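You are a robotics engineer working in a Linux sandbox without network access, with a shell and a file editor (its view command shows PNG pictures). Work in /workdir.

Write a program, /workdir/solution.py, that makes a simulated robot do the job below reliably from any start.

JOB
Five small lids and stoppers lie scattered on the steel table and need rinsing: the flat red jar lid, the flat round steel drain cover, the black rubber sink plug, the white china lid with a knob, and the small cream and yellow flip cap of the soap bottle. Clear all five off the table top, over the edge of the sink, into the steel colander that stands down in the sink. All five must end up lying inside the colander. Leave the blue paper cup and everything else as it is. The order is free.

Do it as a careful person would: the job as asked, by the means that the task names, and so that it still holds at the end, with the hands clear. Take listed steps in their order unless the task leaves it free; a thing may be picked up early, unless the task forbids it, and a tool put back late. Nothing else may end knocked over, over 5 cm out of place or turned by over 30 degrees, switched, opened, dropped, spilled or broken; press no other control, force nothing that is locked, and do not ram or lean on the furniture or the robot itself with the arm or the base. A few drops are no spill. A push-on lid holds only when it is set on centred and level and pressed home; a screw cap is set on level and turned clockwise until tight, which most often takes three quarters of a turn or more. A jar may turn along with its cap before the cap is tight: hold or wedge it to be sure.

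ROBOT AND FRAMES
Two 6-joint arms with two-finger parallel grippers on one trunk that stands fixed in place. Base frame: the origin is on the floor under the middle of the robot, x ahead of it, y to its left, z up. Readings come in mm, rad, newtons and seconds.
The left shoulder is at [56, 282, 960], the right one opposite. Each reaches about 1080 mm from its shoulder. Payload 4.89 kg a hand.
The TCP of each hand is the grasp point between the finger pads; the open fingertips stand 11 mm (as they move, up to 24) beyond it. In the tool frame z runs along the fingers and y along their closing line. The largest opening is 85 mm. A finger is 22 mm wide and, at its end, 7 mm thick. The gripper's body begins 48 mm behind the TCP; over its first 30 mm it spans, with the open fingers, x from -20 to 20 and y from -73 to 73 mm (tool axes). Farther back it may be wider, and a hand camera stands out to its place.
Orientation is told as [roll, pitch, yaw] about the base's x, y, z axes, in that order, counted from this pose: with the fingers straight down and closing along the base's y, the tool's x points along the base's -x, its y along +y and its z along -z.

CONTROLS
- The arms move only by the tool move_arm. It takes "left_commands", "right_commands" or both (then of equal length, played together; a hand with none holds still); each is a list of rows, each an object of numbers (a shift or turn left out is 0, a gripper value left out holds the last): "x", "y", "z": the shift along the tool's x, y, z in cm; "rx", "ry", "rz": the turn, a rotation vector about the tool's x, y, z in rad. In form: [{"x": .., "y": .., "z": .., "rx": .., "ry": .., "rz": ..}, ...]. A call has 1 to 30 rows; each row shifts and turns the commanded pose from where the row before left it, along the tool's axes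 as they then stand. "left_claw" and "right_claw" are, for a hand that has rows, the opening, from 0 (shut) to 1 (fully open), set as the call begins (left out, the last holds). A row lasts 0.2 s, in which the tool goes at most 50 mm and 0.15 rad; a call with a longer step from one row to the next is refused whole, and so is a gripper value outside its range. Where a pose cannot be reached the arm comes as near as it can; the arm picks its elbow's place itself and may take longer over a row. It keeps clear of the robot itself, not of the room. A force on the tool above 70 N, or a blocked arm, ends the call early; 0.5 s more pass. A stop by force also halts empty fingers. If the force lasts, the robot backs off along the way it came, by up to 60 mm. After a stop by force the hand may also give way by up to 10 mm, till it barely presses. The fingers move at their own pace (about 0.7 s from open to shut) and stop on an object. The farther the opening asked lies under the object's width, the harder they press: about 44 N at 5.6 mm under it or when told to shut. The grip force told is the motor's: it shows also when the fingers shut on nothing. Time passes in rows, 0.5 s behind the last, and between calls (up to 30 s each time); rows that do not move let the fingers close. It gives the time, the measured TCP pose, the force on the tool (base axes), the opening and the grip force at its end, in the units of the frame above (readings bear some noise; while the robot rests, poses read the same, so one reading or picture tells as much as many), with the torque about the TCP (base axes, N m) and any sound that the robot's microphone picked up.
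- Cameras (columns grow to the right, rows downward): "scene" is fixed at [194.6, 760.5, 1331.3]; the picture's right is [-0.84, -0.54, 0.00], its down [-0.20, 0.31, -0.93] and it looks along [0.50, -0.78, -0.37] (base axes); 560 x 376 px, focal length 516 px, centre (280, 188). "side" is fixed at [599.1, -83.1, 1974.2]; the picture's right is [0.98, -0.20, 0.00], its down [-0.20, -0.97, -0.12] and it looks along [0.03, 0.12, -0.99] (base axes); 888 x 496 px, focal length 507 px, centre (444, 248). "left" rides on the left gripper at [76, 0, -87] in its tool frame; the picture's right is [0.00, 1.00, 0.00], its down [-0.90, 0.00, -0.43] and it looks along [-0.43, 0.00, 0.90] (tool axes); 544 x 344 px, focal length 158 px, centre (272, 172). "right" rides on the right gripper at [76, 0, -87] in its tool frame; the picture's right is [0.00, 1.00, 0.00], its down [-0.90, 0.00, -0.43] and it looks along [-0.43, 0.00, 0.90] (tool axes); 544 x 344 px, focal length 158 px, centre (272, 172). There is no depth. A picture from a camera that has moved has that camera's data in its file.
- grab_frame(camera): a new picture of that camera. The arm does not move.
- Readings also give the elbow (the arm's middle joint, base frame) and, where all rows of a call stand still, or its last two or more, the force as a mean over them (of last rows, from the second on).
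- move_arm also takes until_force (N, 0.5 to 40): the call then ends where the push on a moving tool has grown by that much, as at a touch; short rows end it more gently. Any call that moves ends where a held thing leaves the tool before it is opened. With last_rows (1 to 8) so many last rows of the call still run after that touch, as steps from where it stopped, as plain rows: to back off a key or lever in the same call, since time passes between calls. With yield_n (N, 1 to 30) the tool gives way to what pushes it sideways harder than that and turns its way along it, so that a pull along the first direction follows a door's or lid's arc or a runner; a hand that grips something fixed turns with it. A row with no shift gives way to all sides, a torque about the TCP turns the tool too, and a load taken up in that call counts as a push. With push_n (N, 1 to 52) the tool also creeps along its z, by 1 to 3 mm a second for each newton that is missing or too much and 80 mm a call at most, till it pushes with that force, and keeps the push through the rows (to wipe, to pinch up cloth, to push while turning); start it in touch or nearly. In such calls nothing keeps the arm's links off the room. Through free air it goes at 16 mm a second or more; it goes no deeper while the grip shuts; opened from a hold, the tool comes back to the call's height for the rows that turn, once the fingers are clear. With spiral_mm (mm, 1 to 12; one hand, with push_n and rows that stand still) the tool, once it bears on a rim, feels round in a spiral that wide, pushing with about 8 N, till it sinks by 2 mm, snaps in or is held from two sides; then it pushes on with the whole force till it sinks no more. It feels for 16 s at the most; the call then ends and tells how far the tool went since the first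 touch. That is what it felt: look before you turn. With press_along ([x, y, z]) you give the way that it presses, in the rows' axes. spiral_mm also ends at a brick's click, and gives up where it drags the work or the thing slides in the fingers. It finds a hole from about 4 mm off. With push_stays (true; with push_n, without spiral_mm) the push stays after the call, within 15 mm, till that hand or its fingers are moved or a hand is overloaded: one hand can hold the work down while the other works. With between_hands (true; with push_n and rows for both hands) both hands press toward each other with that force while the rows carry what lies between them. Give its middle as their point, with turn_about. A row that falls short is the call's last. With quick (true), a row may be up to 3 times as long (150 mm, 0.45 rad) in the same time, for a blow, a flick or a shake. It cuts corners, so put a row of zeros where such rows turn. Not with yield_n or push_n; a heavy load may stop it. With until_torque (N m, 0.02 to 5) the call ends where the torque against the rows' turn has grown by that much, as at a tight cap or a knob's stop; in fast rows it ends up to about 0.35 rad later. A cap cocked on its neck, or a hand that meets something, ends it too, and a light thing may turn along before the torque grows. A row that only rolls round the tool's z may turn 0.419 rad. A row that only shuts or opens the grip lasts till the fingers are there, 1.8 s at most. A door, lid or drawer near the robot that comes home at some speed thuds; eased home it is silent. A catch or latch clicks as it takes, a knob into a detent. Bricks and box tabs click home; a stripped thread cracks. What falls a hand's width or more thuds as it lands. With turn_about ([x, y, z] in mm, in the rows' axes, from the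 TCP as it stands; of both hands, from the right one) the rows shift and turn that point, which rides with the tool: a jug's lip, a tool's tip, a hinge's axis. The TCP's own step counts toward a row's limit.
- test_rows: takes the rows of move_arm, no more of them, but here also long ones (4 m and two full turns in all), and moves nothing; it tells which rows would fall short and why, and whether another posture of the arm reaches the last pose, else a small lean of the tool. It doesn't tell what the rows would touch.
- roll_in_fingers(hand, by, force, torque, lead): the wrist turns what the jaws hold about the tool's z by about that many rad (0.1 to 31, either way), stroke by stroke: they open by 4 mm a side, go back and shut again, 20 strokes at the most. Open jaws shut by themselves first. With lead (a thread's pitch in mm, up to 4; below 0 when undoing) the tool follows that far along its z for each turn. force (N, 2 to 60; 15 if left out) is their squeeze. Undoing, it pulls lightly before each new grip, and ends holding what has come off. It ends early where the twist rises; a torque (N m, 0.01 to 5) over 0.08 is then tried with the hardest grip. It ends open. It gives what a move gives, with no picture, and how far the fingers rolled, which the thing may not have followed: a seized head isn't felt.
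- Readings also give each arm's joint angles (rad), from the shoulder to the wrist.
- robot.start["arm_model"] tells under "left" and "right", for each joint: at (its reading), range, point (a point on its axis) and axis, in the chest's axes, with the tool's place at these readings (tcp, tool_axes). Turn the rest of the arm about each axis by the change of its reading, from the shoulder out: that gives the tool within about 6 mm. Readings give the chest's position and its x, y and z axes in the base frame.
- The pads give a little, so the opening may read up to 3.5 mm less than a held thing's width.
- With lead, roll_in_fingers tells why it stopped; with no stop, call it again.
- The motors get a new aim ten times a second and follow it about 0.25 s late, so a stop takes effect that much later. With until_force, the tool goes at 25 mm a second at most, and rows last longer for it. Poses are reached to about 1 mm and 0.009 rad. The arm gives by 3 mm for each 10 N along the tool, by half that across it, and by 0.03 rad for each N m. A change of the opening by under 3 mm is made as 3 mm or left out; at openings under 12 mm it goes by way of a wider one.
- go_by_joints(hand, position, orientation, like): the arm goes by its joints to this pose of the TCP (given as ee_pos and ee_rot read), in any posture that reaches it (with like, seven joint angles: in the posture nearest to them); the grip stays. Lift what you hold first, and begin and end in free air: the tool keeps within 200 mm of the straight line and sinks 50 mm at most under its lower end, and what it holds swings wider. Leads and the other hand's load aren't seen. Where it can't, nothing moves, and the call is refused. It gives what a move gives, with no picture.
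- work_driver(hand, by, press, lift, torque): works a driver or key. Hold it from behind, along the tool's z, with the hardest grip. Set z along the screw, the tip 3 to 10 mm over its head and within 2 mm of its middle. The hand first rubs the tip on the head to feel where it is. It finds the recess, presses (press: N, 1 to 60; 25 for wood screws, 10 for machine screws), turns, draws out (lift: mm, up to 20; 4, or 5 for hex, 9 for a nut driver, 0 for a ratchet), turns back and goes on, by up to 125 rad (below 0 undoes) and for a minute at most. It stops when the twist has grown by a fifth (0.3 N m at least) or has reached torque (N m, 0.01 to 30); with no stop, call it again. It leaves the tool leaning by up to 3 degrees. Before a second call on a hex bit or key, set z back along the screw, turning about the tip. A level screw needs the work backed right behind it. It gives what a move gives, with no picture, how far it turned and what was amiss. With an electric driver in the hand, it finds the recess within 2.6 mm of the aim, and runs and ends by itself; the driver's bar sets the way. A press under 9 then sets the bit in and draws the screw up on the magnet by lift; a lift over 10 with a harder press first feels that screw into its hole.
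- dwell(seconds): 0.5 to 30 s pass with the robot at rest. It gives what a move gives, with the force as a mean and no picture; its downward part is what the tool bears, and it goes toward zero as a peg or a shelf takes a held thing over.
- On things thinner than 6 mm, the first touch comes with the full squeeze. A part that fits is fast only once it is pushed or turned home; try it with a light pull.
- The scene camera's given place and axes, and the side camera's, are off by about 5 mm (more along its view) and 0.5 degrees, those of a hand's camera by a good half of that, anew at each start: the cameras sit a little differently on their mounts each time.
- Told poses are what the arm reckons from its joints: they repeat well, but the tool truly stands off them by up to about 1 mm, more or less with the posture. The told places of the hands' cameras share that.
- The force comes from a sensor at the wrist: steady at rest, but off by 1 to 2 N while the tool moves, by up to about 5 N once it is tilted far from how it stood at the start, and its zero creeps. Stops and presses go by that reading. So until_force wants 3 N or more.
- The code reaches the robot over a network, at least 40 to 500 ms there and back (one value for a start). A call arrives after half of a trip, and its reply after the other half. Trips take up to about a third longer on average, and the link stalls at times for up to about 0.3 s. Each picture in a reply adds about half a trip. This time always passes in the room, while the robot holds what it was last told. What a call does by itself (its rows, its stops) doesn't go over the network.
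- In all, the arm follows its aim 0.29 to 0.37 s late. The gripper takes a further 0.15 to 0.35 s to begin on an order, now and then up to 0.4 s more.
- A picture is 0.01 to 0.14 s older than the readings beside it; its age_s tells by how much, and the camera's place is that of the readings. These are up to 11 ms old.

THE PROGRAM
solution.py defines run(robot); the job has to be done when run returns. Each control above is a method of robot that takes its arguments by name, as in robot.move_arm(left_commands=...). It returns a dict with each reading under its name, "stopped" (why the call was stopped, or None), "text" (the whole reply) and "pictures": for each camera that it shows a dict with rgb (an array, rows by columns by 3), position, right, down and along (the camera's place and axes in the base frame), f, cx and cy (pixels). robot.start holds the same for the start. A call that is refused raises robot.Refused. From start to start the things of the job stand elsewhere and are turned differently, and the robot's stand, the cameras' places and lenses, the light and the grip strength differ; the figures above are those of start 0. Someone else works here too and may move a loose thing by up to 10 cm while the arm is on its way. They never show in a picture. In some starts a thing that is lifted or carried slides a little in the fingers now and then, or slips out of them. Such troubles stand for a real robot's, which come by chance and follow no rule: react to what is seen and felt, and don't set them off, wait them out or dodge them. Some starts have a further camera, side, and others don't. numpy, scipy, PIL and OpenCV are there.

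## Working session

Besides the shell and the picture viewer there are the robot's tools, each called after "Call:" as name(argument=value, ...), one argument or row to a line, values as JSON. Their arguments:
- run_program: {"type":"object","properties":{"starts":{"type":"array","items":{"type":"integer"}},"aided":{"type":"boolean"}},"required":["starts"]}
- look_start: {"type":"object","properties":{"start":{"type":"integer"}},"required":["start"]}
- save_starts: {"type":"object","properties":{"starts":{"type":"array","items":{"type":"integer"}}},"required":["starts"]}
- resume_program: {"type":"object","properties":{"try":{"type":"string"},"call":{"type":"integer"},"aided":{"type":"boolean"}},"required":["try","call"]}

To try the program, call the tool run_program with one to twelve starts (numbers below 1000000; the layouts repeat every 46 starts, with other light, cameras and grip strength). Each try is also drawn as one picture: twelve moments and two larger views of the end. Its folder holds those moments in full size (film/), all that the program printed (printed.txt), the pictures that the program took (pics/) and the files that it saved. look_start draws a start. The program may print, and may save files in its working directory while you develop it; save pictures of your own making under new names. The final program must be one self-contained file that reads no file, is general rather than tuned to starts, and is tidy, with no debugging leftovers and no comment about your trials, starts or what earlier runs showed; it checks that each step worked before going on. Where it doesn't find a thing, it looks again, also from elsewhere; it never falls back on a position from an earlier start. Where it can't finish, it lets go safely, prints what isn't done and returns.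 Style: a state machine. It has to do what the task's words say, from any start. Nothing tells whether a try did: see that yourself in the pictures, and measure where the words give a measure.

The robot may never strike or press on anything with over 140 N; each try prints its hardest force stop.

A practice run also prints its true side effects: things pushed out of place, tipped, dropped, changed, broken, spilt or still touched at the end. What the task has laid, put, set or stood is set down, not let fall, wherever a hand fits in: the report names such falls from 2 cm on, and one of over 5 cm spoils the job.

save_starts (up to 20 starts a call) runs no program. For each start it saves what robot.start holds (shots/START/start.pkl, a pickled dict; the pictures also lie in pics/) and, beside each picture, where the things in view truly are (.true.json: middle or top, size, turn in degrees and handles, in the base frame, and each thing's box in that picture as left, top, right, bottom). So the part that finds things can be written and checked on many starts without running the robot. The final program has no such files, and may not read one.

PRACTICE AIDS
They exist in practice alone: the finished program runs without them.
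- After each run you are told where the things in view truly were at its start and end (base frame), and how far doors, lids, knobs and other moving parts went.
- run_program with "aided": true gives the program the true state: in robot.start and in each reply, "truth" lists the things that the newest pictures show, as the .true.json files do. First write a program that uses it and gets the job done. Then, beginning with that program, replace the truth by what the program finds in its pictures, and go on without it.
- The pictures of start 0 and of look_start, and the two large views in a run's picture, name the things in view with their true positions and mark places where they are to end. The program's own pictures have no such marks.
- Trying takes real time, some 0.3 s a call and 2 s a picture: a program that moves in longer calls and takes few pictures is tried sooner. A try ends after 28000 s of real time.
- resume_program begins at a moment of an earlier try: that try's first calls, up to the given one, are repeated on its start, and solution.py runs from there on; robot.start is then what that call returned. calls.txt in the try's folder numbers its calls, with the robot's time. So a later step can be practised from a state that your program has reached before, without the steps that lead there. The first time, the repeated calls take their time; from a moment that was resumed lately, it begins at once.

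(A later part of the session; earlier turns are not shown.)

```bash
cd /workdir && sed -n 1,420p solution.py
```

```text
"""Clear five lids and stoppers off the table into the colander in the sink.

The hand cameras find the sink, the colander, the things and what stands in the way. The right
hand sets each thing down in the colander by touch; what it cannot reach, the left hand brings
nearer first. Lengths are in mm and angles in rad, in the base frame unless said otherwise.
"""
from contextlib import suppress
from dataclasses import dataclass
from enum import Enum, auto
from functools import partial

import cv2
import numpy as np
from scipy.ndimage import distance_transform_edt, maximum_filter
from scipy.spatial.transform import Rotation

# ---------------------------------------------------------------- furniture and things

TABLE_Z = 904.0
SINK_FLOOR_Z = 713.0
SINK_HALF, SINK_CORNER = 200.0, 60.0
RIM_Z, RIM_EDGES = 837.0, (111.0, 117.5)
BOWL_RADII = (0, 52, 66, 76, 86, 100, 112)
BOWL_HEIGHTS = (734.5, 734.5, 744, 756, 767, 797, 838)

# Places from the middle of the sink. A post is (x, y, radius, top). The fittings are the tap,
# the overflow tube, the sponge, the brush and the column that stands beyond the table's end.
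TABLE_LOW, TABLE_HIGH = np.array([-305.0, -316.0]), np.array([335.0, 860.0])
SPONGE = np.array([167.0, -237.0])
FITTINGS = np.array([(269, -66, 32, 1200), (282, -6, 45, 1045), (225, -66, 32, 1030),
                     (195, -55, 32, 1030), (167, -237, 60, 940), (245, 790, 45, 950),
                     (-190, -435, 100, 2000), (-115, -435, 100, 2000), (-40, -435, 100, 2000)])
SPOUT_FOOT, SPOUT_OUTLET = np.array([269.0, -66.0]), np.array([87.0, 22.0])
BOTTLE_STEPS = ((52, 1005), (43, 1030), (35, 1055), (31, 1115), (15, 1158))  # radius, top
ENTRY_Z = 930.0  # height of the TCP for the last look at the colander


@dataclass(frozen=True)
class Kind:
    """A thing's build and how it is taken. Heights count from what it lies on."""
    name: str
    radius: float
    height: float
    outline: float          # height of the outline that a camera sees
    least_score: float      # for a sighting to count
    grip: float             # width between the pads
    gap: float              # opening on the way down
    back_off: float         # rise between the fingertips' touch and shutting
    touch: float = 0        # height of that touch: the table, or the shoulder round a knob
    slack: float = 5        # how far the width in the grip may differ
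    least_pitch: float = 0  # a thin rim holds only between leaning fingers


RED_LID = Kind("red jar lid", 26.5, 7, 3, 0.5, grip=53, gap=67, back_off=3.5)
COVER = Kind("steel drain cover", 24.5, 6, 2, 0.33, grip=48, gap=62, back_off=2.7, least_pitch=0.22)
PLUG = Kind("rubber sink plug", 34, 29, 7, 0.55, grip=24, gap=44, back_off=4, touch=10)
CHINA_LID = Kind("china lid", 39, 36, 9, 0.42, grip=19.5, gap=38, back_off=5.5, touch=15)
CAP = Kind("soap bottle cap", 15, 29, 20, 0.4, grip=29, gap=48, back_off=6, slack=10)
KINDS = (RED_LID, COVER, PLUG, CHINA_LID, CAP)
FLAP_REACH, FLAP_HEIGHT = 36.0, 28.0  # the middle of the cap's open flip lid


# ---------------------------------------------------------------- seeing

# Left half of what the hand hides in its own camera's picture: wide open, and with a load.
OPEN_HAND = ((0, 344), (30, 340), (105, 255), (149, 245), (180, 224), (203, 194), (214, 195),
             (220, 219), (198, 267), (206, 296), (238, 280), (272, 282), (272, 344))
LADEN_HAND = ((0, 344), (40, 340), (135, 262), (200, 228), (226, 192), (238, 160), (272, 152),
              (272, 344))


class Grid:
    """Places on a level plane."""

    def __init__(self, low, high, cell):
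        self.cell = cell
        self.x, self.y = np.meshgrid(np.arange(low[0], high[0], cell),
                                     np.arange(low[1], high[1], cell), indexing="ij")

    @classmethod
    def around(cls, place, half, cell):
        return cls(place - half, place + half, cell)

    def distance(self, place):
        return np.hypot(self.x - place[0], self.y - place[1])

    def peak(self, score):
        """The best place, finer than a cell, and its score."""
        i, j = np.unravel_index(np.argmax(score), score.shape)
        near = np.s_[max(i - 2, 0):i + 3, max(j - 2, 0):j + 3]
        weight = np.maximum(score[near] - score[i, j] + 0.06, 0)
        place = [np.average(axis[near], weights=weight) for axis in (self.x, self.y)]
        return np.array(place), float(score[i, j])


class View:
    """A hand camera's picture as log colours and edge strengths."""

    def __init__(self, picture, laden=False):
        self.picture = picture
        self.position = np.array(picture["position"], float)
        self.axes = np.array([picture[key] for key in ("right", "down", "along")], float)
        self.colour = np.log(cv2.GaussianBlur(picture["rgb"].astype("f4"), (0, 0), 0.7) + 20)
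        hand = np.zeros(self.colour.shape[:2], "u1")
        cv2.fillPoly(hand, [np.int32(LADEN_HAND if laden else OPEN_HAND)], 1)
        self.free = 1 - cv2.dilate(hand | hand[:, ::-1], np.ones((11, 11), "u1")).astype("f4")
        self.free[[0, 1, -2, -1]] = self.free[:, [0, 1, -2, -1]] = 0
        levels = edge_levels(self.colour)
        power = sum((cv2.Sobel(levels, -1, *order, scale=1 / 8) ** 2).sum(2)
                    for order in ((0, 1), (1, 0)))
        noise = max(9 * np.percentile(power[self.free > 0], 35), 1e-4)
        self.edge = (power / (power + noise)).astype("f4")


class Plane:
    """A view laid flat onto a grid at one height, with the patterns sought in it."""

    def __init__(self, view, grid, z):
        self.cell = grid.cell
        rays = np.dstack([grid.x, grid.y, np.full_like(grid.x, z)]) - view.position
        local = rays @ view.axes.T
        depth = np.maximum(local[..., 2], 1)
        focal = view.picture["f"]
        u, v = (np.clip(view.picture[key] - 0.5 + focal * local[..., i] / depth, -9, 9999)
                .astype("f4") for i, key in enumerate(("cx", "cy")))
        self.free, self.colour, edge = (cv2.remap(image, u, v, cv2.INTER_LINEAR)
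                                        for image in (view.free, view.colour, view.edge))
        self.edge = edge * self.free
        above = max(view.position[2] - z, 1)
        self.worth = (np.minimum(focal ** 2 * above / depth ** 3, 1)
                      * above / np.linalg.norm(rays, axis=2))
        levels = edge_levels(self.colour)
        self.slope = cv2.Sobel(levels, -1, 0, 1), cv2.Sobel(levels, -1, 1, 0)

    def stencil(self, reach):
        count = int(reach / self.cell) + 4
        return np.mgrid[-count:count + 1, -count:count + 1] * float(self.cell)

    def band(self, distance):
        weight = np.exp(-0.5 * (distance / (0.8 * self.cell)) ** 2)
        return weight / weight.sum()

    def outline(self, half, corner):
        """How much of a rounded square's outline (or a circle's) has an edge along it, and
        how much of it is in view."""
        gx, gy = self.slope
        even, odd = (gx * gx - gy * gy).sum(2), (2 * gx * gy).sum(2)
        scale = self.edge / (np.hypot(even, odd) + 1e-9)
        distance = rounded_square(*self.stencil(half), half, corner)
        turn = 2 * np.arctan2(*np.gradient(distance)[::-1])
        band = self.band(distance)
        seen = correlate(self.free, band)
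        match = (correlate(even * scale, band * np.cos(turn))
                 + correlate(odd * scale, band * np.sin(turn)))
        return match / np.maximum(seen, 0.6), seen

    def brightening(self, radius):
        """From -1 to 1: how steadily the picture grows brighter outward across a circle."""
        gx, gy = (slope[..., 0] for slope in self.slope)
        scale = self.edge / (np.hypot(gx, gy) + 1e-9)
        x, y = self.stencil(radius)
        band, turn = self.band(np.hypot(x, y) - radius), np.arctan2(y, x)
        match = (correlate(gx * scale, band * np.cos(turn))
                 + correlate(gy * scale, band * np.sin(turn)))
        return match / np.maximum(correlate(self.free, band), 0.6)

    def mean(self, image, inner, outer):
        """The mean of an image between two circles."""
        distance = np.hypot(*self.stencil(outer))
        ring = (distance >= inner) & (distance <= outer)
        ring = ring / ring.sum()
        return correlate(image * self.free, ring) / np.maximum(correlate(self.free, ring), 0.05)

    def seen(self, radius):
        """The share of a disc that is in view."""
        disc = np.hypot(*self.stencil(radius)) <= radius
        return correlate(self.free, disc / disc.sum())

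    def tint(self, more, less):
        """How far one colour channel exceeds another, beyond the picture's colour cast."""
        excess = self.colour[..., more] - self.colour[..., less]
        seen = self.free > 0.5
        return excess - (np.median(excess[seen]) if seen.any() else 0)


def edge_levels(colour):
    return np.dstack([colour.mean(2), 0.5 * (colour[..., 0] - colour[..., 1])])


def correlate(image, kernel):
    return cv2.filter2D(image.astype("f4"), -1, kernel.astype("f4"),
                        borderType=cv2.BORDER_CONSTANT)


def ramp(value, zero, one):
    return np.clip((value - zero) / (one - zero), 0, 1)


def rounded_square(x, y, half, corner):
    """Signed distance to a square with round corners; negative inside."""
    a, b = np.abs(x) - half + corner, np.abs(y) - half + corner
    return np.hypot(np.maximum(a, 0), np.maximum(b, 0)) + np.minimum(np.maximum(a, b), 0) - corner


def fuse(views, grid, z, match):
    """Mean of match(plane) -> (score, share in view) over views, the sharp ones counting most."""
    total = weights = 0
    for view in views:
        plane = Plane(view, grid, z)
        score, seen = match(plane)
        weight = ramp(seen, 0.4, 0.9) * plane.worth
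        total, weights = total + weight * score, weights + weight
    return total / (weights + 0.01)


def match_disc(plane, kind):
    """Score for a round lid: its outline, weighed by how it stands out from the steel."""
    shape, seen = plane.outline(kind.radius, kind.radius)
    inner, outer = (0, 0.75 * kind.radius), (kind.radius + 5, kind.radius + 15)
    light, red = (plane.mean(image, *inner) - plane.mean(image, *outer)
                  for image in (plane.colour.mean(2), plane.tint(0, 1)))
    if kind is RED_LID:
        return shape * ramp(red, 0.15, 0.4), seen
    if kind is PLUG:
        return shape * ramp(light, -0.2, -0.45) * ramp(red, 0.4, 0.2), seen
    if kind is CHINA_LID:
        shape = 0.6 * shape - 0.4 * plane.brightening(kind.radius - 1)
    else:
        shape = 0.5 * shape + 0.35 * (plane.brightening(31) - plane.brightening(21))
    return shape * ramp(light, -0.45, -0.2) * ramp(np.abs(red), 0.25, 0.1), seen


def match_yellow(plane):
    """Score for either lobe of the cap: a small yellow spot."""
    yellow = np.maximum(plane.tint(1, 2), 0)
    return 5 * (plane.mean(yellow, 0, 13) - plane.mean(yellow, 17, 27)), plane.seen(20)


def match_rim(plane):
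    """Score for both edges of the colander's rim, of which half in view is enough."""
    (inner, seen), (outer, _) = (plane.outline(radius, radius) for radius in RIM_EDGES)
    return (inner + outer) / 2 / np.clip(seen / 0.6, 0.75, 1), seen + 0.3


def match_cup(plane):
    """Score for the cup's rim, with blue wall beside it."""
    shape, seen = plane.outline(34.5, 34.5)
    blue = plane.mean(ramp(plane.tint(2, 0), 0.15, 0.4), 30, 65)
    return shape * (0.6 + 0.4 * ramp(blue, 0, 0.05)), seen


def match_soap(plane, where=True):
    """Score for the amber soap in the foot of the clear bottle."""
    amber = ramp(plane.tint(1, 2), 0.2, 0.45) * ramp(plane.tint(0, 1), -0.1, 0.05)
    share = cv2.GaussianBlur((amber * plane.free * where).astype("f4"), (0, 0), 22 / plane.cell)
    return np.sqrt(np.maximum(share, 0))


def best_place(grid, score, least, allowed=True):
    place, value = grid.peak(np.where(allowed, score, -1))
    return place if value >= least else None


def find_sink(views):
    grid = Grid((350, -750), (1250, 200), 3)
    score = fuse(views, grid, TABLE_Z, lambda plane: plane.outline(SINK_HALF, SINK_CORNER))
    return best_place(grid, score, 0.45)


def find_colander(views, sink):
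    grid = Grid.around(sink, 240, 2)
    return best_place(grid, fuse(views, grid, RIM_Z, match_rim), 0.42, grid.distance(sink) < 120)


def find_bottle(views, sink):
    """The bottle's place, roughly, from slanting views."""
    grid = Grid(sink + TABLE_LOW - 90, sink + (420, 420), 4)
    x, y = grid.x - sink[0], grid.y - sink[1]
    table = ((x > TABLE_LOW[0]) & (y > TABLE_LOW[1])
             & ((np.abs(x - SPONGE[0]) > 70) | (np.abs(y - SPONGE[1]) > 60)))
    total = weights = 0
    for view in views:
        plane = Plane(view, grid, TABLE_Z + 7)
        weight = ramp(plane.seen(40), 0.4, 0.9)
        total, weights = total + weight * match_soap(plane, table), weights + weight
    beside_sink = rounded_square(x, y, SINK_HALF, SINK_CORNER) > 20
    return best_place(grid, total / (weights + 0.5), 0.28, table & beside_sink & (y < 250))


def find_bottle_below(view):
    """The bottle's place from straight above, where the soap tints the whole of it."""
    grid = Grid.around(view.position[:2], 130, 2)
    score = match_soap(Plane(view, grid, TABLE_Z + 125))
    return best_place(grid, score, 0.5, grid.distance(view.position) < 45)


def find_cup(views, grid):
    return best_place(grid, fuse(views, grid, TABLE_Z + 84, match_cup), 0.38)


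def find_thing(views, grid, kind, base, allowed, doubt=0.0):
    """The thing of this kind among the allowed places of a grid, or None."""
    least = kind.least_score + doubt
    if kind is not CAP:
        score = fuse(views, grid, base + kind.outline, lambda plane: match_disc(plane, kind))
        place = best_place(grid, score, least, allowed)
        return None if place is None else Thing(kind, place, base)
    # The hollow flip lid looks a deeper yellow than the cap's top.
    high, low = (fuse(views, grid, base + z, match_yellow) for z in (FLAP_HEIGHT, kind.outline))
    flap = best_place(grid, high, least, allowed)
    if flap is None:
        return None
    summits = low > maximum_filter(low, int(20 / grid.cell) | 1) - 0.03
    off = np.abs(grid.distance(flap) - FLAP_REACH)
    body = best_place(grid, low - off / 80, 0.3 * least, allowed & summits & (off < 15))
    if body is None:
        return Thing(kind, flap, base, flap)
    return Thing(kind, body, base, body + FLAP_REACH * (flap - body) / np.linalg.norm(flap - body))


def find_inside(views, colander, kind):
    """The thing of this kind in the colander, where it stands out less than on the table."""
    grid = Grid.around(colander, 140, 1.5)
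    doubt = -0.35 if kind is PLUG else -0.05
    inside = grid.distance(colander) < 95
    found = (find_thing(views, grid, kind, BOWL_HEIGHTS[0] + z, inside, doubt) for z in (6, 22))
    return next(filter(None, found), None)

# ---------------------------------------------------------------- the arm and the room
# A pose is (x, y, z, yaw, lean_x, lean_y): the TCP, the turn about the fingers, and the way
# the fingers lean from straight down. A ball is (x, y, z, radius).

ARM_BASE = {"left": np.array([60.0, 420.0]), "right": np.array([60.0, -420.0])}
INWARD = {"left": -1.0, "right": 1.0}
SHOULDER_Z, UPPER_ARM, FOREARM, STRETCH = 960.0, 425.0, 392.0, 812.0
WRIST_INSET, WRIST_LINK, WRIST_TO_TCP, MOST_TWIST = 134.0, 100.0, 242.0, 2.75
CAMERA, GAZE = np.array([76.0, 0.0, -87.0]), np.array([-0.2, 0.0, 0.98])
FINGERS_DOWN = np.diag([-1.0, 1.0, -1.0])
FULLY_OPEN = 85.0
FINGERTIPS = [0, 1, 5, 6]  # among the hand's balls
FOOT_BALLS = 8             # round a thing


def axes_of(poses):
    """The tool's axes, as columns, for one pose or many."""
    poses = np.asarray(poses, float)
    yaw, lean_x, lean_y = poses.reshape(-1, 6)[:, 3:].T
    zero = np.zeros_like(yaw)
    turn = (Rotation.from_rotvec(np.c_[lean_y, -lean_x, zero])
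            * Rotation.from_rotvec(np.c_[zero, zero, yaw]))
    return (turn.as_matrix() @ FINGERS_DOWN).reshape(*poses.shape[:-1], 3, 3)


def pose_of(side, position, angles):
    """The pose for a reading, its yaw within half a turn of the arm's heading."""
    turn = Rotation.from_euler("xyz", angles)
    fingers = turn.apply([0, 0, -1])
    lean = fingers[:2] * np.arccos(min(-fingers[2], 1)) / max(np.hypot(*fingers[:2]), 1e-9)
    yaw = (Rotation.from_rotvec([-lean[1], lean[0], 0]) * turn).as_rotvec()[2]
    heading = heading_of(side, np.array(position) - WRIST_TO_TCP * fingers)
    return np.array([*position, heading + (yaw - heading + np.pi) % (2 * np.pi) - np.pi, *lean])


def heading_of(side, wrists):
    """The direction of the upright plane that the arm bends in."""
    x, y = np.moveaxis(wrists[..., :2] - ARM_BASE[side], -1, 0)
    inset = np.arcsin(np.minimum(WRIST_INSET / np.hypot(x, y), 1))
    return np.arctan2(y, x) - INWARD[side] * inset


def shifted(poses, shift):
    poses = np.array(poses, float)
    poses[..., :3] += shift
    return poses


def tip_length(opening):
    """How far the fingertips stand beyond the TCP."""
    return np.interp(opening, (17, 29, 42, 55, 68, 85), (24.3, 23.9, 22.4, 20.2, 17.0, 11.0))


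def hand_balls(opening):
    """Balls that cover the gripper and its camera, in the tool's axes."""
    half, tip = opening / 2, tip_length(opening)
    finger = np.array([(-6, half + 4, tip - 7, 6), (6, half + 4, tip - 7, 6),
                       (0, half + 9, tip - 26, 12), (0, 0.45 * opening + 22, -25, 17),
                       (0, 52, -70, 22)])
    body = [(0, 0, -75, 30), (0, 0, -115, 43), (0, 0, -160, 43), (0, 0, -200, 45),
            (0, 0, -242, 48), (0, 0, -268, 46), (82, 0, -98, 27), (52, 0, -115, 27),
            (-42, 0, -100, 27)]
    return np.vstack([finger, finger * (1, -1, 1, 1), body])


def arm_balls(side, poses, axes):
    """Centres and radii of balls that cover wrist and forearm, and the joints' leeway in mm."""
    wrist = poses[:, :3] - WRIST_TO_TCP * axes[:, :, 2]
    heading = heading_of(side, wrist)
    ahead = np.c_[np.cos(heading), np.sin(heading), np.zeros_like(heading)]
    across = np.cross([0, 0, 1], ahead)
    link = np.cross(axes[:, :, 2], across)
    link /= np.linalg.norm(link, axis=1, keepdims=True)
    middle = wrist - WRIST_LINK * link
    inward = INWARD[side] * across
    outer = middle - WRIST_INSET * inward
    shoulder = np.append(ARM_BASE[side], SHOULDER_Z)
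    reach = np.linalg.norm(outer - shoulder, axis=1)
    bend = np.clip((UPPER_ARM ** 2 + reach ** 2 - FOREARM ** 2) / (2 * UPPER_ARM * reach), -1, 1)
    rise = np.arcsin((outer[:, 2] - SHOULDER_Z) / reach) + np.arccos(bend)
    elbow = shoulder + UPPER_ARM * np.c_[ahead[:, :2] * np.cos(rise)[:, None], np.sin(rise)]
    centres = [middle + step * link for step in (-25, 10, 50)]
    centres += [outer + step * inward for step in (5, 40, 70)]
    centres += [outer + 7 * inward + share * (elbow - outer) for share in np.linspace(0.1, 1, 9)]
    radii = [47, 47, 47, 71, 60, 47, 60, 52, 46, 46, 46, 46, 46, 62, 62]
    leeway = np.c_[STRETCH - reach, reach - 220, 100 * (MOST_TWIST - np.abs(poses[:, 3] - heading))]
    return np.stack(centres, 1), np.array(radii), leeway


def bowl_height(radius):
    return np.interp(radius, BOWL_RADII, BOWL_HEIGHTS)
```

```bash
cd /workdir && sed -n 420,840p solution.py
```

```text
def colander_distances():
    """Signed distance to the colander, by mm from its axis and mm over the sink's floor."""
    radius, z = np.mgrid[0:400, 0:400] + np.array([0, SINK_FLOOR_Z])[:, None, None]
    wall = (z <= bowl_height(radius)) & (z >= bowl_height(radius - 8) - 25) & (radius <= 120)
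    solid = wall | ((radius >= 112) & (radius <= 150) & (np.abs(z - 834) <= 5))
    return distance_transform_edt(~solid) - distance_transform_edt(solid)


def prism_distance(beside, above):
    """Signed distance to an upright solid, from how far a point is beside it and above it."""
    return (np.hypot(np.maximum(beside, 0), np.maximum(above, 0))
            + np.minimum(np.maximum(beside, above), 0))


@dataclass
class Thing:
    """One of the five, where it was last seen."""
    kind: Kind
    place: np.ndarray
    base: float = TABLE_Z
    flap: np.ndarray = None  # the middle of the cap's flip lid

    def posts(self):
        kind = self.kind
        posts = [(*self.place, kind.radius, self.base + max(kind.outline, 12)),
                 (*self.place, kind.grip / 2, self.base + kind.height)]
        if self.flap is not None:
            posts.append((*self.flap, 16, self.base + kind.height + 8))
        return posts

    def moved(self, shift):
        flap = None if self.flap is None else self.flap + shift
        return Thing(self.kind, self.place + shift, self.base, flap)

    def shift_from(self, other):
        swing = 0 if self.flap is None else np.linalg.norm(self.flap - other.flap)
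        return max(np.linalg.norm(self.place - other.place), swing / 2)

    def balls(self, pose):
        """Balls round the thing's foot, in the axes of a tool that holds it at this pose."""
        turns = np.linspace(0, 2 * np.pi, FOOT_BALLS, endpoint=False)
        ring = self.place + (self.kind.radius - 3) * np.c_[np.cos(turns), np.sin(turns)]
        balls = np.c_[ring, np.tile((self.base + 3, 3), (FOOT_BALLS, 1))]
        if self.flap is not None:
            balls = np.vstack([balls, (*self.flap, self.base + FLAP_HEIGHT, 16)])
        return np.c_[(balls[:, :3] - pose[:3]) @ axes_of(pose), balls[:, 3]]


class Room:
    """What is known of the surroundings."""
    COLANDER = colander_distances()

    def __init__(self, sink):
        self.sink = sink
        self.colander = self.bottle = self.cup = None
        self.bottle_doubt = 26.0  # how far the clear bottle may be from where it is seen
        self.things = {}    # by kind: those that are still to be cleared
        self.contents = {}  # by kind: those in the colander, placed from its middle

    def posts(self, ignore=None):
        posts = list(FITTINGS + (*self.sink, 0, 0))
        if self.cup is not None:
            posts.append((*self.cup, 48, 995))
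        if self.bottle is not None:
            posts += [(*self.bottle, radius + self.bottle_doubt, top)
                      for radius, top in BOTTLE_STEPS]
        for kind, thing in self.things.items():
            if kind is not ignore:
                posts += thing.posts()
        return posts

    def free_places(self, grid, kind):
        """Where on the table a thing may lie, given all else that is known."""
        x, y = grid.x - self.sink[0], grid.y - self.sink[1]
        from_sink = rounded_square(x, y, SINK_HALF, SINK_CORNER)
        free = (x > TABLE_LOW[0]) & (x < TABLE_HIGH[0]) & (y > -150) & (from_sink > 0)
        for post in self.posts(kind):
            free &= grid.distance(post[:2]) > post[2]
        return free

    def spout(self):
        turns = np.linspace(0, np.pi, 11)
        share = np.r_[0.5 - 0.5 * np.cos(turns), 1]
        places = self.sink + SPOUT_FOOT + np.outer(share, SPOUT_OUTLET - SPOUT_FOOT)
        return np.c_[places, np.r_[1171 + 101 * np.sin(turns), 1142], np.full(12, 24)]

    def distance(self, points, ignore=None):
        """How far points are from the nearest obstacle."""
        x, y, z = np.moveaxis(points.astype("f4"), -1, 0)
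        into_sink = -rounded_square(x - self.sink[0], y - self.sink[1], SINK_HALF - 4, SINK_CORNER)
        nearest = np.minimum(prism_distance(into_sink, z - TABLE_Z), z - SINK_FLOOR_Z)
        nearest = np.minimum(nearest, self.sink[0] + TABLE_HIGH[0] - x)
        for post_x, post_y, radius, top in np.float32(self.posts(ignore)):
            beside = np.sqrt((x - post_x) ** 2 + (y - post_y) ** 2) - radius
            nearest = np.minimum(nearest, prism_distance(beside, z - top))
        for ball_x, ball_y, ball_z, radius in np.float32(self.spout()):
            apart = np.sqrt((x - ball_x) ** 2 + (y - ball_y) ** 2 + (z - ball_z) ** 2)
            nearest = np.minimum(nearest, apart - radius)
        if self.colander is not None:
            cells = np.hypot(x - self.colander[0], y - self.colander[1]), z - SINK_FLOOR_Z
            row, column = (np.clip(cell, 0, 399).astype(int) for cell in cells)
            nearest = np.minimum(nearest, self.COLANDER[row, column])
        return nearest

    def gaps(self, side, poses, balls, ignore=None):
        """For each pose, the room left round each ball of hand and arm and at each joint."""
        flat = poses.reshape(-1, 6)
        axes = axes_of(flat)
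        centres, radii, leeway = arm_balls(side, flat, axes)
        held = flat[:, None, :3] + balls[:, :3] @ axes.transpose(0, 2, 1)
        room = self.distance(np.hstack([held, centres]), ignore) - np.r_[balls[:, 3], radii]
        return np.c_[room, leeway].reshape(*poses.shape[:-1], -1)


# ---------------------------------------------------------------- planning

class NoWay(Exception):
    """No clear pose or path was found."""


def risk(gaps):
    """Cost of a run of poses: slight where they come near something, steep where they hit it."""
    cost = (np.maximum(15 - gaps, 0) / 15) ** 2 * 0.3 + np.maximum(-gaps, 0)
    return cost.sum(-1).mean(-1) + np.maximum(-gaps.min((-2, -1)), 0)


def evolve(cost, seeds, spread, rounds=10, keep=12, brood=14):
    """The cheapest candidate that is found by breeding the best seeds."""
    random = np.random.default_rng(0)
    pool, costs = seeds, cost(seeds)
    for step in range(rounds):
        best = np.argsort(costs)[:keep]
        young = np.repeat(pool[best], brood, 0)
        young = young + (random.normal(size=young.shape) * spread * 0.85 ** step
                         * (random.random(young.shape) < 0.6))
        pool, costs = np.vstack([pool[best], young]), np.r_[costs[best], cost(young)]
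    return pool[np.argmin(costs)]


def combinations(*ranges):
    return np.stack(np.meshgrid(*ranges, indexing="ij"), -1).reshape(-1, len(ranges)).astype(float)


def between(first, last, count):
    """Poses along straight moves; the new axis is the last but one."""
    share = np.linspace(0, 1, count)[:, None]
    return first[..., None, :] * (1 - share) + last[..., None, :] * share


def beyond(high, low, depth):
    """The pose that lies so much deeper on the line from a high pose through a low one."""
    return low + (low - high) * depth / (high[2] - low[2])


def effort(steps):
    """Length of moves, with a radian counted as 100 mm."""
    return np.linalg.norm(steps[..., :3], axis=-1) + 100 * np.linalg.norm(steps[..., 3:], axis=-1)


def plan_path(room, side, start, goal, balls):
    """Corners of a clear way from one pose to another."""
    def corners_of(vias):
        ends = [np.broadcast_to(pose, (len(vias), 1, 6)) for pose in (start, goal)]
        return np.hstack([ends[0], vias.reshape(-1, 2, 6), ends[1]])

    def gaps_of(vias, count):
        corners = corners_of(vias)
        poses = between(corners[:, :-1], corners[:, 1:], count).reshape(len(vias), -1, 6)
        return room.gaps(side, poses, balls)

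    def cost(vias):
        return risk(gaps_of(vias, 14)) + effort(np.diff(corners_of(vias), axis=1)).sum(1) / 1500

    def lifted(pose, z, pull):
        back = ARM_BASE[side] - pose[:2]
        return shifted(pose, (*(pull * back / np.linalg.norm(back)), max(z - pose[2], 0)))

    given = room.gaps(side, np.array([start, goal]), balls).min(0)
    if (room.gaps(side, between(start, goal, 50), balls) >= np.minimum(given - 1, 15)).all():
        return [goal]
    seeds = np.array([np.r_[lifted(start, z, first), lifted(goal, z, second)] for z, first, second
                      in combinations((900, 980, 1020, 1070, 1140, 1230), (0, 90), (0, 90))])
    vias = seeds[np.argmin(cost(seeds))]
    if (gaps_of(vias[None], 50) < np.minimum(given - 1, 15)).any():
        vias = evolve(cost, seeds, np.tile([60, 60, 50, 0.3, 0.12, 0.12], 2), keep=8, brood=10)
        if (gaps_of(vias[None], 50) < np.minimum(given, 0) - 2).any():
            raise NoWay("no clear path")
    return [vias[:6], vias[6:], goal]


def plan_look(room, side, target, distance, turn=0.0):
    """A pose from which the open hand's camera sees a point, steeply if it can."""
    wanted = heading_of(side, target) + turn

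    def poses_of(angles):
        poses = np.c_[np.tile(target, (len(angles), 1)), angles]
        return shifted(poses, -axes_of(poses) @ (CAMERA + distance * GAZE))

    def gaps_of(angles):
        return room.gaps(side, poses_of(angles)[:, None], hand_balls(FULLY_OPEN))

    def cost(angles):
        return (risk(gaps_of(angles) - 10) + 0.3 * (angles[:, 0] - wanted) ** 2
                + 2 * (angles[:, 1:] ** 2).sum(1))

    leans = (-0.3, 0, 0.3, 0.6)
    seeds = combinations(wanted + np.array([-0.8, 0, 0.8]), leans, leans)
    angles = evolve(cost, seeds, np.array([0.3, 0.15, 0.15]), rounds=6)[None]
    if gaps_of(angles).min() < 0:
        raise NoWay("no clear pose to look from")
    return poses_of(angles)[0]


@dataclass
class Grasp:
    side: str
    pitch: float       # the lean of the fingers, about their closing line
    hover: np.ndarray
    touch: np.ndarray
    cost: float


def pitched(positions, yaw, pitch):
    """Poses that lean about the closing line alone, so that both fingertips are level."""
    return np.c_[positions, yaw, pitch * np.cos(yaw), pitch * np.sin(yaw)]


def grasp_poses(thing, yaw, pitch):
    """Poses over a thing, and where the fingertips' lower edge will touch beside its grip."""
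    kind = thing.kind
    poses = pitched(np.zeros((len(yaw), 3)), yaw, pitch)
    axes = axes_of(poses)
    tip = tip_length(kind.gap) * axes[:, :, 2]
    aim = tip + 6 * np.clip(pitch / 0.35, -1, 1)[:, None] * axes[:, :, 0]
    poses[:, :2] = thing.place - aim[:, :2]
    poses[:, 2] = thing.base + kind.touch - tip[:, 2] + 11 * np.abs(np.sin(pitch))
    rise = kind.height - kind.touch + 22
    return shifted(poses, -rise * axes[:, :, 2] / -axes[:, 2:, 2]), poses


def plan_grasp(room, side, thing, failed_yaws=()):
    """The clearest and most upright way for one hand to take a thing, or None."""
    yaw, pitch = combinations(heading_of(side, thing.place) + np.linspace(-2.7, 2.7, 55),
                              np.linspace(-0.9, 0.9, 25)).T
    hover, touch = grasp_poses(thing, yaw, pitch)
    line = between(hover, shifted(touch, (0, 0, 3)), 4)
    gaps = room.gaps(side, line, hand_balls(thing.kind.gap), thing.kind)
    wide = room.gaps(side, hover[:, None], hand_balls(FULLY_OPEN), thing.kind)
    costs = (risk(gaps) + risk(wide) + 4 * pitch ** 2
             + 0.03 * (yaw - heading_of(side, thing.place)) ** 2)
    for failed in failed_yaws:
        costs += 0.6 * np.exp(-((yaw - failed) / 0.4) ** 2)
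    clear = ((gaps.min((1, 2)) > -1) & (wide.min((1, 2)) > -1)
             & (np.abs(pitch) >= thing.kind.least_pitch))
    if thing.flap is not None:
        flap_x, flap_y = thing.flap - thing.place
        askew = np.abs(np.sin(yaw - np.arctan2(flap_y, flap_x)))
        costs, clear = costs + 3 * askew ** 4, clear & (askew < 0.76)
    if not clear.any():
        return None
    best = np.argmin(np.where(clear, costs, np.inf))
    return Grasp(side, pitch[best], hover[best], touch[best], costs[best])


@dataclass
class Load:
    """A thing in a hand; the vectors are in the tool's axes."""
    kind: Kind
    pitch: float
    balls: np.ndarray
    foot: np.ndarray
    up: np.ndarray

    @classmethod
    def taken(cls, thing, pose, pitch):
        axes = axes_of(pose)
        return cls(thing.kind, pitch, thing.balls(pose),
                   (np.append(thing.place, thing.base) - pose[:3]) @ axes, axes[2])

    def placed(self, pose, base):
        """The thing as it lies when it is let go at a pose."""
        axes = axes_of(pose)
        flap = (pose[:3] + axes @ self.balls[-1, :3])[:2] if self.kind is CAP else None
        return Thing(self.kind, (pose[:3] + axes @ self.foot)[:2], base, flap)


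def plan_staging(room, side, load):
    """Poses over and at a free spot of the table where the right hand can take the load."""
    x, y, twist = combinations(room.sink[0] + np.arange(-230, 60, 25),
                               room.sink[1] + np.arange(270, 560, 25), np.linspace(-2.6, 2.6, 14)).T
    spots = np.c_[x, y, np.full_like(x, TABLE_Z)]
    poses = pitched(spots, heading_of(side, spots) + twist, np.full_like(x, load.pitch))
    poses = shifted(poses, -axes_of(poses) @ load.foot)
    line = between(shifted(poses, (0, 0, 45)), shifted(poses, (0, 0, 10)), 2)
    gaps = room.gaps(side, line, np.vstack([hand_balls(load.kind.gap), load.balls]))
    free = np.min([np.hypot(x - post[0], y - post[1]) - post[2] for post in room.posts()], 0)
    stretch = np.linalg.norm(spots[:, :2] - ARM_BASE["right"], axis=1)
    costs = (risk(gaps) + (np.maximum(load.kind.radius + 60 - free, 0) / 20) ** 2
             + (np.maximum(stretch - 780, 0) / 40) ** 2 + 0.03 * twist ** 2
             + 0.3 * (np.maximum(room.sink[1] + 340 - y, 0) / 70) ** 2
             + 0.3 * (np.maximum(room.sink[0] - 160 - x, 0) / 70) ** 2)
    best = np.argmin(costs)
    if gaps[best].min() < -1:
        raise NoWay("no free spot on the table")
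    return line[best, 0], poses[best]


def plan_set_down(room, load, blocked=()):
    """Poses over the colander and on its floor for the right hand, with the load near level
    and beside what lies there already. The cap's flip lid may brush the wall: it folds."""
    kind = load.kind
    hand = hand_balls(kind.gap)
    low_balls = np.vstack([hand[FINGERTIPS], load.balls[:FOOT_BALLS]])

    def poses_of(plans):
        poses = np.c_[room.colander + plans[:, :2], np.zeros(len(plans)), plans[:, 2:5]]
        axes = axes_of(poses)
        poses = shifted(poses, -axes @ load.foot)
        low = poses[:, None, :3] + low_balls[:, :3] @ axes.transpose(0, 2, 1)
        floor = bowl_height(np.linalg.norm(low[..., :2] - room.colander, axis=2))
        poses[:, 2] += (floor + low_balls[:, 3] - low[..., 2]).max(1)
        slant = np.c_[plans[:, 5:], np.ones(len(plans))]
        return shifted(poses, slant * (ENTRY_Z - poses[:, 2:3])), poses

    def gaps_of(plans, count):
        entry, floor = poses_of(plans)
        line = between(entry, floor, count)
        gaps = room.gaps("right", line, np.vstack([low_balls, np.delete(hand, FINGERTIPS, 0)]))
        gaps[:, :, :len(low_balls)] += np.linspace(0, 1, count)[:, None] ** 4 * 20
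        return gaps

    def cost(plans, caution):
        floor = poses_of(plans)[1]
        axes = axes_of(floor)
        crowding = sum(6 * np.exp(-((plans[:, :2] - spot) ** 2).sum(1) / 900) for spot in blocked)
        lobes = [(plans[:, :2], kind.radius)]
        if kind is CAP:
            flap = floor[:, :3] + axes @ load.balls[-1, :3] - (*room.colander, 0)
            lobes.append((flap[:, :2], 8))
            crowding += np.maximum(bowl_height(np.hypot(*flap[:, :2].T) + 16) - flap[:, 2], 0) / 4
        for other in room.contents.values():
            for x, y, radius, top in other.posts():
                for place, size in lobes:
                    overlap = radius + size + 8 - np.linalg.norm(place - (x, y), axis=1)
                    crowding += np.clip(overlap / 25, 0, 1.5) * ((top - other.base) / 25) ** 2
        tilt = np.arccos(np.minimum((axes @ load.up)[:, 2], 1))
        perch = np.maximum((floor[:, :3] + axes @ load.foot)[:, 2] - BOWL_HEIGHTS[0] - 25, 0)
        return (caution * risk(gaps_of(plans, 7)) + crowding + 4 * tilt ** 2 + perch / 2
                + ((np.hypot(*plans[:, :2].T) - 34) / 14) ** 2 + 2 * (plans[:, 5:] ** 2).sum(1)
                + 0.03 * (plans[:, 2] - heading_of("right", room.colander)) ** 2)

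    turn, twist, lean_x, lean_y = combinations(np.arange(8) * np.pi / 4, np.linspace(-2.4, 2.4, 7),
                                               (-0.2, 0, 0.25), (-0.45, -0.2, 0, 0.2)).T
    seeds = np.c_[34 * np.cos(turn), 34 * np.sin(turn), heading_of("right", room.colander) + twist,
                  lean_x, lean_y, -0.7 * lean_x, -0.7 * lean_y]
    spread = np.array([12, 12, 0.3, 0.1, 0.1, 0.12, 0.12])
    # Where the arm is hemmed in, search more widely and make do with a higher place.
    for keep, caution, least_gap in ((12, 2, 1), (60, 2, -2), (60, 10, -3)):
        plan = evolve(partial(cost, caution=caution), seeds, spread, 14, keep)[None]
        if gaps_of(plan, 30).min() > least_gap:
            entry, floor = poses_of(plan)
            return entry[0], floor[0]
    raise NoWay("no clear way down into the colander")


def plan_crossing(room, entry, balls):
    """A short straight way from over the table to over the entry, with the hand turned already:
    what falls beside the colander is out of reach."""
    x, z = combinations(entry[0] + np.arange(-240, 41, 20), np.arange(965, 1110, 20)).T
    ends = np.tile(entry, (len(x), 1))
    ends[:, 2] = z
    banks = np.c_[x, np.full_like(x, room.sink[1] + SINK_HALF + 75), ends[:, 2:]]
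    way = np.hstack([between(banks, ends, 20), between(ends, entry[None], 6)])
    gaps = room.gaps("right", way, balls)
    best = np.argmin(risk(gaps) + (effort(banks - ends) + z) / 300)
    if gaps[best].min() < 0:
        raise NoWay("no straight way over the sink")
    return banks[best], ends[best]

# ---------------------------------------------------------------- moving

class Bumped(Exception):
    """A move through free air was stopped or fell short."""


class Slipped(Exception):
    """The load has left the fingers."""


class Hand:
    """One arm with its gripper and camera. Every move starts from the measured pose."""

    def __init__(self, robot, side):
        self.robot, self.side = robot, side
        self.load = None
        self.trail = []  # the poses at which the moves since the last grip began
        self.note(robot.start)
        self.opening = self.width

    def note(self, reply):
        self.pose = pose_of(self.side, reply[f"{self.side}_ee_pos"], reply[f"{self.side}_ee_rot"])
        self.width = reply[f"{self.side}_width"]

    def balls(self):
        if self.load is None:
            return hand_balls(self.opening)
        return np.vstack([hand_balls(self.width), self.load.balls])

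    def send(self, rows, **options):
        """Play rows; tells whether they were stopped."""
        reply = self.robot.move_arm(**{f"{self.side}_commands": rows}, **options)
        self.note(reply)
        if self.load is not None:
            if reply["stopped"]:
                self.note(self.robot.dwell(seconds=0.5))
            if self.width < 0.4 * self.load.kind.grip:
                raise Slipped()
        return bool(reply["stopped"])
```

```bash
cd /workdir && sed -n 840,1253p solution.py
```

```text
    def slide(self, goal, stride, **options):
        """Go straight to a pose; tells whether the move was stopped."""
        change = goal - self.pose
        turn = abs(change[3]) + np.linalg.norm(change[4:])
        count = int(max(np.linalg.norm(change[:3]) / stride, turn / 0.14)) + 1
        poses = between(self.pose, goal, count + 1)
        axes = axes_of(poses)
        shifts = np.einsum("ni,nij->nj", np.diff(poses[:, :3], axis=0), axes[:-1]) / 10
        turns = Rotation.from_matrix(axes[:-1].transpose(0, 2, 1) @ axes[1:]).as_rotvec()
        rows = [dict(zip(("x", "y", "z", "rx", "ry", "rz"), row))
                for row in np.c_[shifts, turns].tolist()]
        return any(self.send(rows[i:i + 30], **options) for i in range(0, count, 30))

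    def go(self, goal, stride=40):
        """Go through free air; a move that fails is taken back."""
        start = self.pose
        if self.slide(goal, stride) or np.linalg.norm((goal - self.pose)[:3]) > 10:
            self.slide(start, 20)
            raise Bumped("a move did not reach its end")
        self.trail.append(start)

    def feel(self, goal):
        """Go slowly toward a pose; tells whether something was touched."""
        self.trail.append(self.pose)
        return self.slide(goal, 4, until_force=4)

    def draw_back(self):
        self.go(shifted(self.pose, -50 * axes_of(self.pose)[:, 2]), 25)

    def set_opening(self, opening):
        if abs(opening - self.opening) > 1:
            self.opening = opening
            self.send([{"z": 0.0}], **{f"{self.side}_claw": opening / FULLY_OPEN})

    def let_go(self):
        """Open the fingers no wider than they need to come clear."""
        load, self.load = self.load, None
        self.set_opening(load.kind.gap)

    def look(self):
        picture = self.robot.grab_frame(camera=self.side)["pictures"][self.side]
        return View(picture, laden=self.load is not None)


# ---------------------------------------------------------------- the job

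PARKED = {"left": np.array([540, 590, 1200, 0.4, 0, 0]),
          "right": np.array([480, -300, 1225, 0, 0, 0])}
# High poses of the right hand from which the sink and what stands round it can be seen.
LOOKOUTS = np.array([(470, -130, 1225, 0, 0, 0), (600, -150, 1225, 0, 0, 0),
                     (720, -100, 1200, -0.6, 0.16, -0.12), (680, -280, 1225, 0, 0.2, 0),
                     (520, -300, 1225, 0, 0.2, 0)])
MORE_LOOKOUTS = np.array([(600, -330, 1225, 0.6, 0.2, 0), (620, 20, 1225, -0.9, 0.15, -0.25),
                          (640, -200, 1260, 0, 0.35, 0)])
# Points to look at, from the middle of the sink.
TABLE_POINTS = np.array([(-170, 640), (130, 620), (-20, 480), (130, 330), (-170, 320)])
SINK_POINTS = np.array([(50, 130), (-110, 130), (-110, -60), (20, -110)])
# For each search in a row: how far the points on the table are shifted, and the hand's turn.
SEARCHES = (((0, 0), 0.0), ((50, -60), -0.6), ((-50, 60), 0.6))
MOST_PITCH_TO_CARRY = 0.31
MOST_SHIFT = 14.0  # a thing that has moved farther needs a new plan
MOST_TRIES, MOST_TROUBLES = 12, 8


class State(Enum):
    FIND_SINK = auto()
    PINPOINT_BOTTLE = auto()
    SEARCH = auto()
    CHOOSE = auto()
    APPROACH = auto()
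    LOOK_AGAIN = auto()
    GRASP = auto()
    BRING_NEARER = auto()
    CARRY = auto()
    SET_DOWN = auto()
    VERIFY = auto()
    RECOVER = auto()
    PUT_BACK = auto()
    FINISH = auto()
    DONE = auto()


class Job:
    """Each state has a method of its name, which does the step and returns the next state."""

    def __init__(self, robot):
        self.robot = robot
        self.hands = {side: Hand(robot, side) for side in ("left", "right")}
        self.hand = self.hands["right"]
        self.room = None
        self.thing = None  # the one being worked on, where it was last seen or held
        self.grasp_plan = self.entry = self.floor = None
        self.blocked = []  # spots in the colander where the load came to bear too high
        self.tries = dict.fromkeys(KINDS, 0)
        self.failed_yaws = {kind: [] for kind in KINDS}
        self.searches = 0  # since a thing was last taken up
        self.troubles = 0

    def run(self):
        state = State.FIND_SINK
        while state is not State.DONE:
            state = self.step(state)

    def step(self, state):
        try:
            return getattr(self, state.name.lower())()
        except Slipped:
            self.thing = self.hand.load.placed(self.hand.pose, TABLE_Z)
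            self.hand.load = None
            print(f"The {self.thing.kind.name} has slipped out of the fingers.")
            return State.RECOVER
        except (NoWay, Bumped, self.robot.Refused) as trouble:
            print(f"Trouble in {state.name}: {trouble}.")
            return self.after_trouble(state)

    def after_trouble(self, state):
        self.troubles += 1
        if state is State.FINISH:
            return State.DONE
        if state in (State.FIND_SINK, State.PUT_BACK):
            return State.FINISH
        if state in (State.APPROACH, State.GRASP, State.BRING_NEARER, State.CARRY):
            self.shun_grasp()
        return State.CHOOSE if self.hand.load is None else State.PUT_BACK

    # ---- shared steps

    def shun_grasp(self):
        self.failed_yaws[self.thing.kind].append(self.grasp_plan.hover[3])

    def travel(self, goal):
        hand = self.hand
        for corner in plan_path(self.room, hand.side, hand.pose, goal, hand.balls()):
            if effort(corner - hand.pose) > 1:
                hand.go(corner)

    def use(self, side):
        """Work with this hand from now on, with the other out of the way."""
        if side != self.hand.side:
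            self.travel(PARKED[self.hand.side])
            self.hand = self.hands[side]

    def look_at(self, places, z, distance, turns):
        """Views of those places that the camera can get over, with the hand turned so."""
        hand, views = self.hand, []
        for place, turn in zip(places, turns):
            with suppress(NoWay):
                self.travel(plan_look(self.room, hand.side, np.append(place, z), distance, turn))
                if hand.load is None:
                    hand.set_opening(FULLY_OPEN)
                views.append(hand.look())
        if not views:
            raise NoWay("no clear pose to look from")
        return views

    def look_round(self, place, z):
        """Views of a place from three sides."""
        return self.look_at(place + ((30, 55), (-60, 0), (30, -55)), z, 230, (0.5, 0, -0.5))

    def find_near(self, views, last, reach):
        """A thing on the table, within reach of where it was."""
        grid = Grid.around(last.place, reach + 90, 1.25)
        near = np.min([grid.distance(post[:2]) for post in last.posts()], 0) < reach
        free = self.room.free_places(grid, last.kind)
        return find_thing(views, grid, last.kind, TABLE_Z, near & free)

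    def best_grasp(self, thing):
        """The right hand's grasp if it is fit to carry with, else the better of the two."""
        right, left = (plan_grasp(self.room, side, thing, self.failed_yaws[thing.kind])
                       for side in ("right", "left"))
        if right is not None and abs(right.pitch) < MOST_PITCH_TO_CARRY:
            return right
        return min(filter(None, (left, right)), key=lambda grasp: grasp.cost, default=None)

    def left_over(self):
        room = self.room
        return [kind for kind in KINDS
                if room is None or kind in room.things or kind not in room.contents]

    def count_in(self, thing):
        self.room.contents[thing.kind] = thing.moved(-self.room.colander)

    # ---- states

    def find_sink(self):
        """Find the sink, the colander and the bottle from above them all."""
        left, right = self.hands["left"], self.hands["right"]
        for hand in (left, right):
            hand.set_opening(FULLY_OPEN)
            hand.go(shifted(hand.pose, (0, 0, PARKED[hand.side][2] - hand.pose[2])))
        left.go(PARKED["left"])
        views = []
        for lookouts in (LOOKOUTS, MORE_LOOKOUTS):
            for pose in lookouts:
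                right.go(pose)
                views.append(right.look())
            sink = find_sink(views)
            if sink is not None:
                self.room = room = Room(sink)
                room.colander, room.bottle = find_colander(views, sink), find_bottle(views, sink)
                if room.colander is not None and room.bottle is not None:
                    break
        if self.room is None or self.room.colander is None:
            raise NoWay("the sink with the colander is not in sight")
        return State.SEARCH if self.room.bottle is None else State.PINPOINT_BOTTLE

    def pinpoint_bottle(self):
        """The bottle may be in the arm's way: see it from straight above, where there is room."""
        room, hand = self.room, self.hand
        above = np.array([*room.bottle, 1312, 0.9, 0, 0])
        above = shifted(above, -axes_of(above) @ CAMERA)
        if room.gaps("right", above, hand.balls()).min() > 5:
            self.travel(above)
            bottle = find_bottle_below(hand.look())
            if bottle is not None:
                room.bottle, room.bottle_doubt = bottle, 11.0
        return State.SEARCH

    def search(self):
        """Look over the table, each time from other places, for the cup and the things."""
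        room = self.room
        shift, turn = SEARCHES[self.searches]
        self.searches += 1
        self.use("left")
        places = room.sink + TABLE_POINTS + shift
        views = self.look_at(places, TABLE_Z, 290, [turn] * len(places))
        grid = Grid(room.sink + (-350, 150), room.sink + (380, 880), 2)
        cup = find_cup(views, grid)
        room.cup = room.cup if cup is None else cup
        room.things = {}
        for kind in (RED_LID, PLUG, CHINA_LID, CAP, COVER):
            doubt = 0.1 if kind in room.contents else 0
            thing = find_thing(views, grid, kind, TABLE_Z, room.free_places(grid, kind), doubt)
            if thing is not None:
                room.things[kind] = thing
        return State.SEARCH if room.cup is None and self.searches < len(SEARCHES) else State.CHOOSE

    def choose(self):
        """Take the flat things first, so that they lie lowest, unless the cap is in their way."""
        room = self.room
        wanted = [kind for kind in self.left_over() if self.tries[kind] < MOST_TRIES]
        if self.troubles >= MOST_TROUBLES:
            return State.FINISH
        known = [room.things[kind] for kind in wanted if kind in room.things]
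        cap = room.things.get(CAP)
        if cap is not None:
            known.sort(key=lambda thing: thing is not cap and
                       np.linalg.norm(thing.place - cap.flap) < thing.kind.radius + 30)
        for thing in known:
            self.thing, self.grasp_plan = thing, self.best_grasp(thing)
            if self.grasp_plan is not None:
                self.tries[thing.kind] += 1
                return State.APPROACH
        return State.SEARCH if self.searches < (len(SEARCHES) if wanted else 1) else State.FINISH

    def approach(self):
        """Hover over the thing and see that it is still there."""
        self.use(self.grasp_plan.side)
        self.hand.set_opening(FULLY_OPEN)
        self.travel(self.grasp_plan.hover)
        thing = self.find_near([self.hand.look()], self.thing, 20)
        if thing is None or thing.shift_from(self.thing) > MOST_SHIFT:
            return State.LOOK_AGAIN
        self.thing = self.room.things[thing.kind] = thing
        return State.GRASP

    def look_again(self):
        """Draw back and seek the thing round its old place."""
        hand, room, last = self.hand, self.room, self.thing
        hand.draw_back()
        del room.things[last.kind]
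        thing = self.find_near(self.look_round(last.place, TABLE_Z), last, 135)
        if thing is None:
            return State.CHOOSE
        self.thing = room.things[last.kind] = thing
        if thing.shift_from(last) > MOST_SHIFT:
            return State.CHOOSE
        self.travel(self.grasp_plan.hover)
        return State.GRASP

    def grasp(self):
        """Feel down beside the thing's grip, shut, lift, and check that it is held."""
        hand, thing, kind, plan = self.hand, self.thing, self.thing.kind, self.grasp_plan
        (hover,), (touch,) = grasp_poses(thing, plan.hover[3:4], np.array([plan.pitch]))
        hand.set_opening(kind.gap)
        hand.go(hover)
        hand.feel(beyond(hover, touch, 7))
        if hand.pose[2] < touch[2] + 4.5:
            hand.go(shifted(hand.pose, (0, 0, kind.back_off)))
            hand.set_opening(0)
            if abs(hand.width - kind.grip) < kind.slack:
                del self.room.things[kind]
                self.room.contents.pop(kind, None)
                self.searches, self.blocked = 0, []
                hand.load, hand.trail = Load.taken(thing, hand.pose, plan.pitch), []
                hand.go(shifted(hover, (0, 0, 8)), 12)
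                fit = hand.side == "right" and abs(plan.pitch) < MOST_PITCH_TO_CARRY
                return State.CARRY if fit else State.BRING_NEARER
            hand.set_opening(kind.gap)
        hand.go(hover, 20)
        self.shun_grasp()
        return State.CHOOSE

    def bring_nearer(self):
        """Set the load down on the table where the right hand can take it upright."""
        hand, load = self.hand, self.hand.load
        over, spot = plan_staging(self.room, hand.side, load)
        self.travel(over)
        hand.go(shifted(spot, (0, 0, 18)), 15)
        if not hand.feel(shifted(spot, (0, 0, -10))):
            raise NoWay("the table was not felt")
        self.room.things[load.kind] = load.placed(hand.pose, TABLE_Z)
        hand.let_go()
        hand.go(shifted(over, (0, 0, 10)), 20)
        return State.CHOOSE

    def carry(self):
        """Bring the load over the colander and see that the colander is where it was."""
        room, hand = self.room, self.hand
        for _ in range(4):
            self.entry, self.floor = plan_set_down(room, hand.load, self.blocked)
            if hand.pose[1] > room.sink[1] + SINK_HALF:
                with suppress(NoWay):
                    bank, over = plan_crossing(room, self.entry, hand.balls())
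                    self.travel(bank)
                    hand.go(over, 48)
            self.travel(self.entry)
            colander = find_colander([hand.look()], room.sink)
            if colander is None:
                colander = find_colander(self.look_round(room.colander, TABLE_Z), room.sink)
            if colander is None:
                break
            shift, room.colander = colander - room.colander, colander
            if np.linalg.norm(shift) < 10:
                self.entry, self.floor = shifted([self.entry, self.floor], (*shift, 0))
                self.travel(self.entry)
                return State.SET_DOWN
        raise NoWay("the colander is not in sight")

    def set_down(self):
        """Lower the load till it bears on the colander or on what lies in it, and let go."""
        hand = self.hand
        hand.feel(beyond(self.entry, self.floor, 12))
        thing = hand.load.placed(hand.pose, BOWL_HEIGHTS[0])
        if hand.pose[2] > self.floor[2] + (34, 42, 55)[len(self.blocked)]:
            self.blocked.append(thing.place - self.room.colander)
            hand.go(self.entry, 20)
            return State.CARRY if len(self.blocked) < 3 else State.PUT_BACK
        self.thing = thing
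        self.count_in(thing)
        hand.let_go()
        hand.slide(self.entry, 20)
        return State.VERIFY

    def verify(self):
        """See that the thing has stayed in the colander."""
        room = self.room
        self.hand.set_opening(FULLY_OPEN)
        views = [self.hand.look()]
        colander = find_colander(views, room.sink)
        room.colander = room.colander if colander is None else colander
        thing = find_inside(views, room.colander, self.thing.kind)
        if thing is None:
            return State.RECOVER
        self.count_in(thing)
        return State.CHOOSE

    def recover(self):
        """Look round for a thing that has slipped or is not seen where it was let go."""
        hand, room, lost = self.hand, self.room, self.thing
        from_sink = rounded_square(*(lost.place - room.sink), SINK_HALF, SINK_CORNER)
        if np.linalg.norm(lost.place - room.colander) > RIM_EDGES[0]:
            thing = self.find_near(self.look_round(lost.place, TABLE_Z), lost, 220)
            if thing is not None:
                room.things[lost.kind] = thing
                return State.CHOOSE
        elif hand.pose[2] < ENTRY_Z - 5:
            hand.go(self.entry, 20)
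        if from_sink < 150:
            self.use("right")
            views = self.look_at(room.sink + SINK_POINTS, RIM_Z, 250, [0] * len(SINK_POINTS))
            thing = find_inside(views, room.colander, lost.kind)
            if thing is not None:
                self.count_in(thing)
        return State.CHOOSE

    def put_back(self):
        """Take the load back the way it came and set it down where it lay."""
        hand = self.hand
        grip, *way = hand.trail or [hand.pose]
        for pose in reversed(way):
            hand.slide(pose, 30)
        hand.feel(shifted(grip, (0, 0, -4)))
        self.room.things[self.thing.kind] = hand.load.placed(hand.pose, TABLE_Z)
        hand.let_go()
        hand.draw_back()
        return State.CHOOSE

    def finish(self):
        """Tell what is left and take the working hand clear."""
        hand = self.hand
        names = ", ".join(kind.name for kind in self.left_over())
        print(f"Not seen in the colander: {names}." if names else "All five lie in the colander.")
        if hand.load is not None:
            hand.feel(shifted(hand.pose, (0, 0, SINK_FLOOR_Z - hand.pose[2])))
            hand.let_go()
        if self.room is not None:
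            self.travel(PARKED[hand.side])
        return State.DONE


def run(robot):
    Job(robot).run()
```

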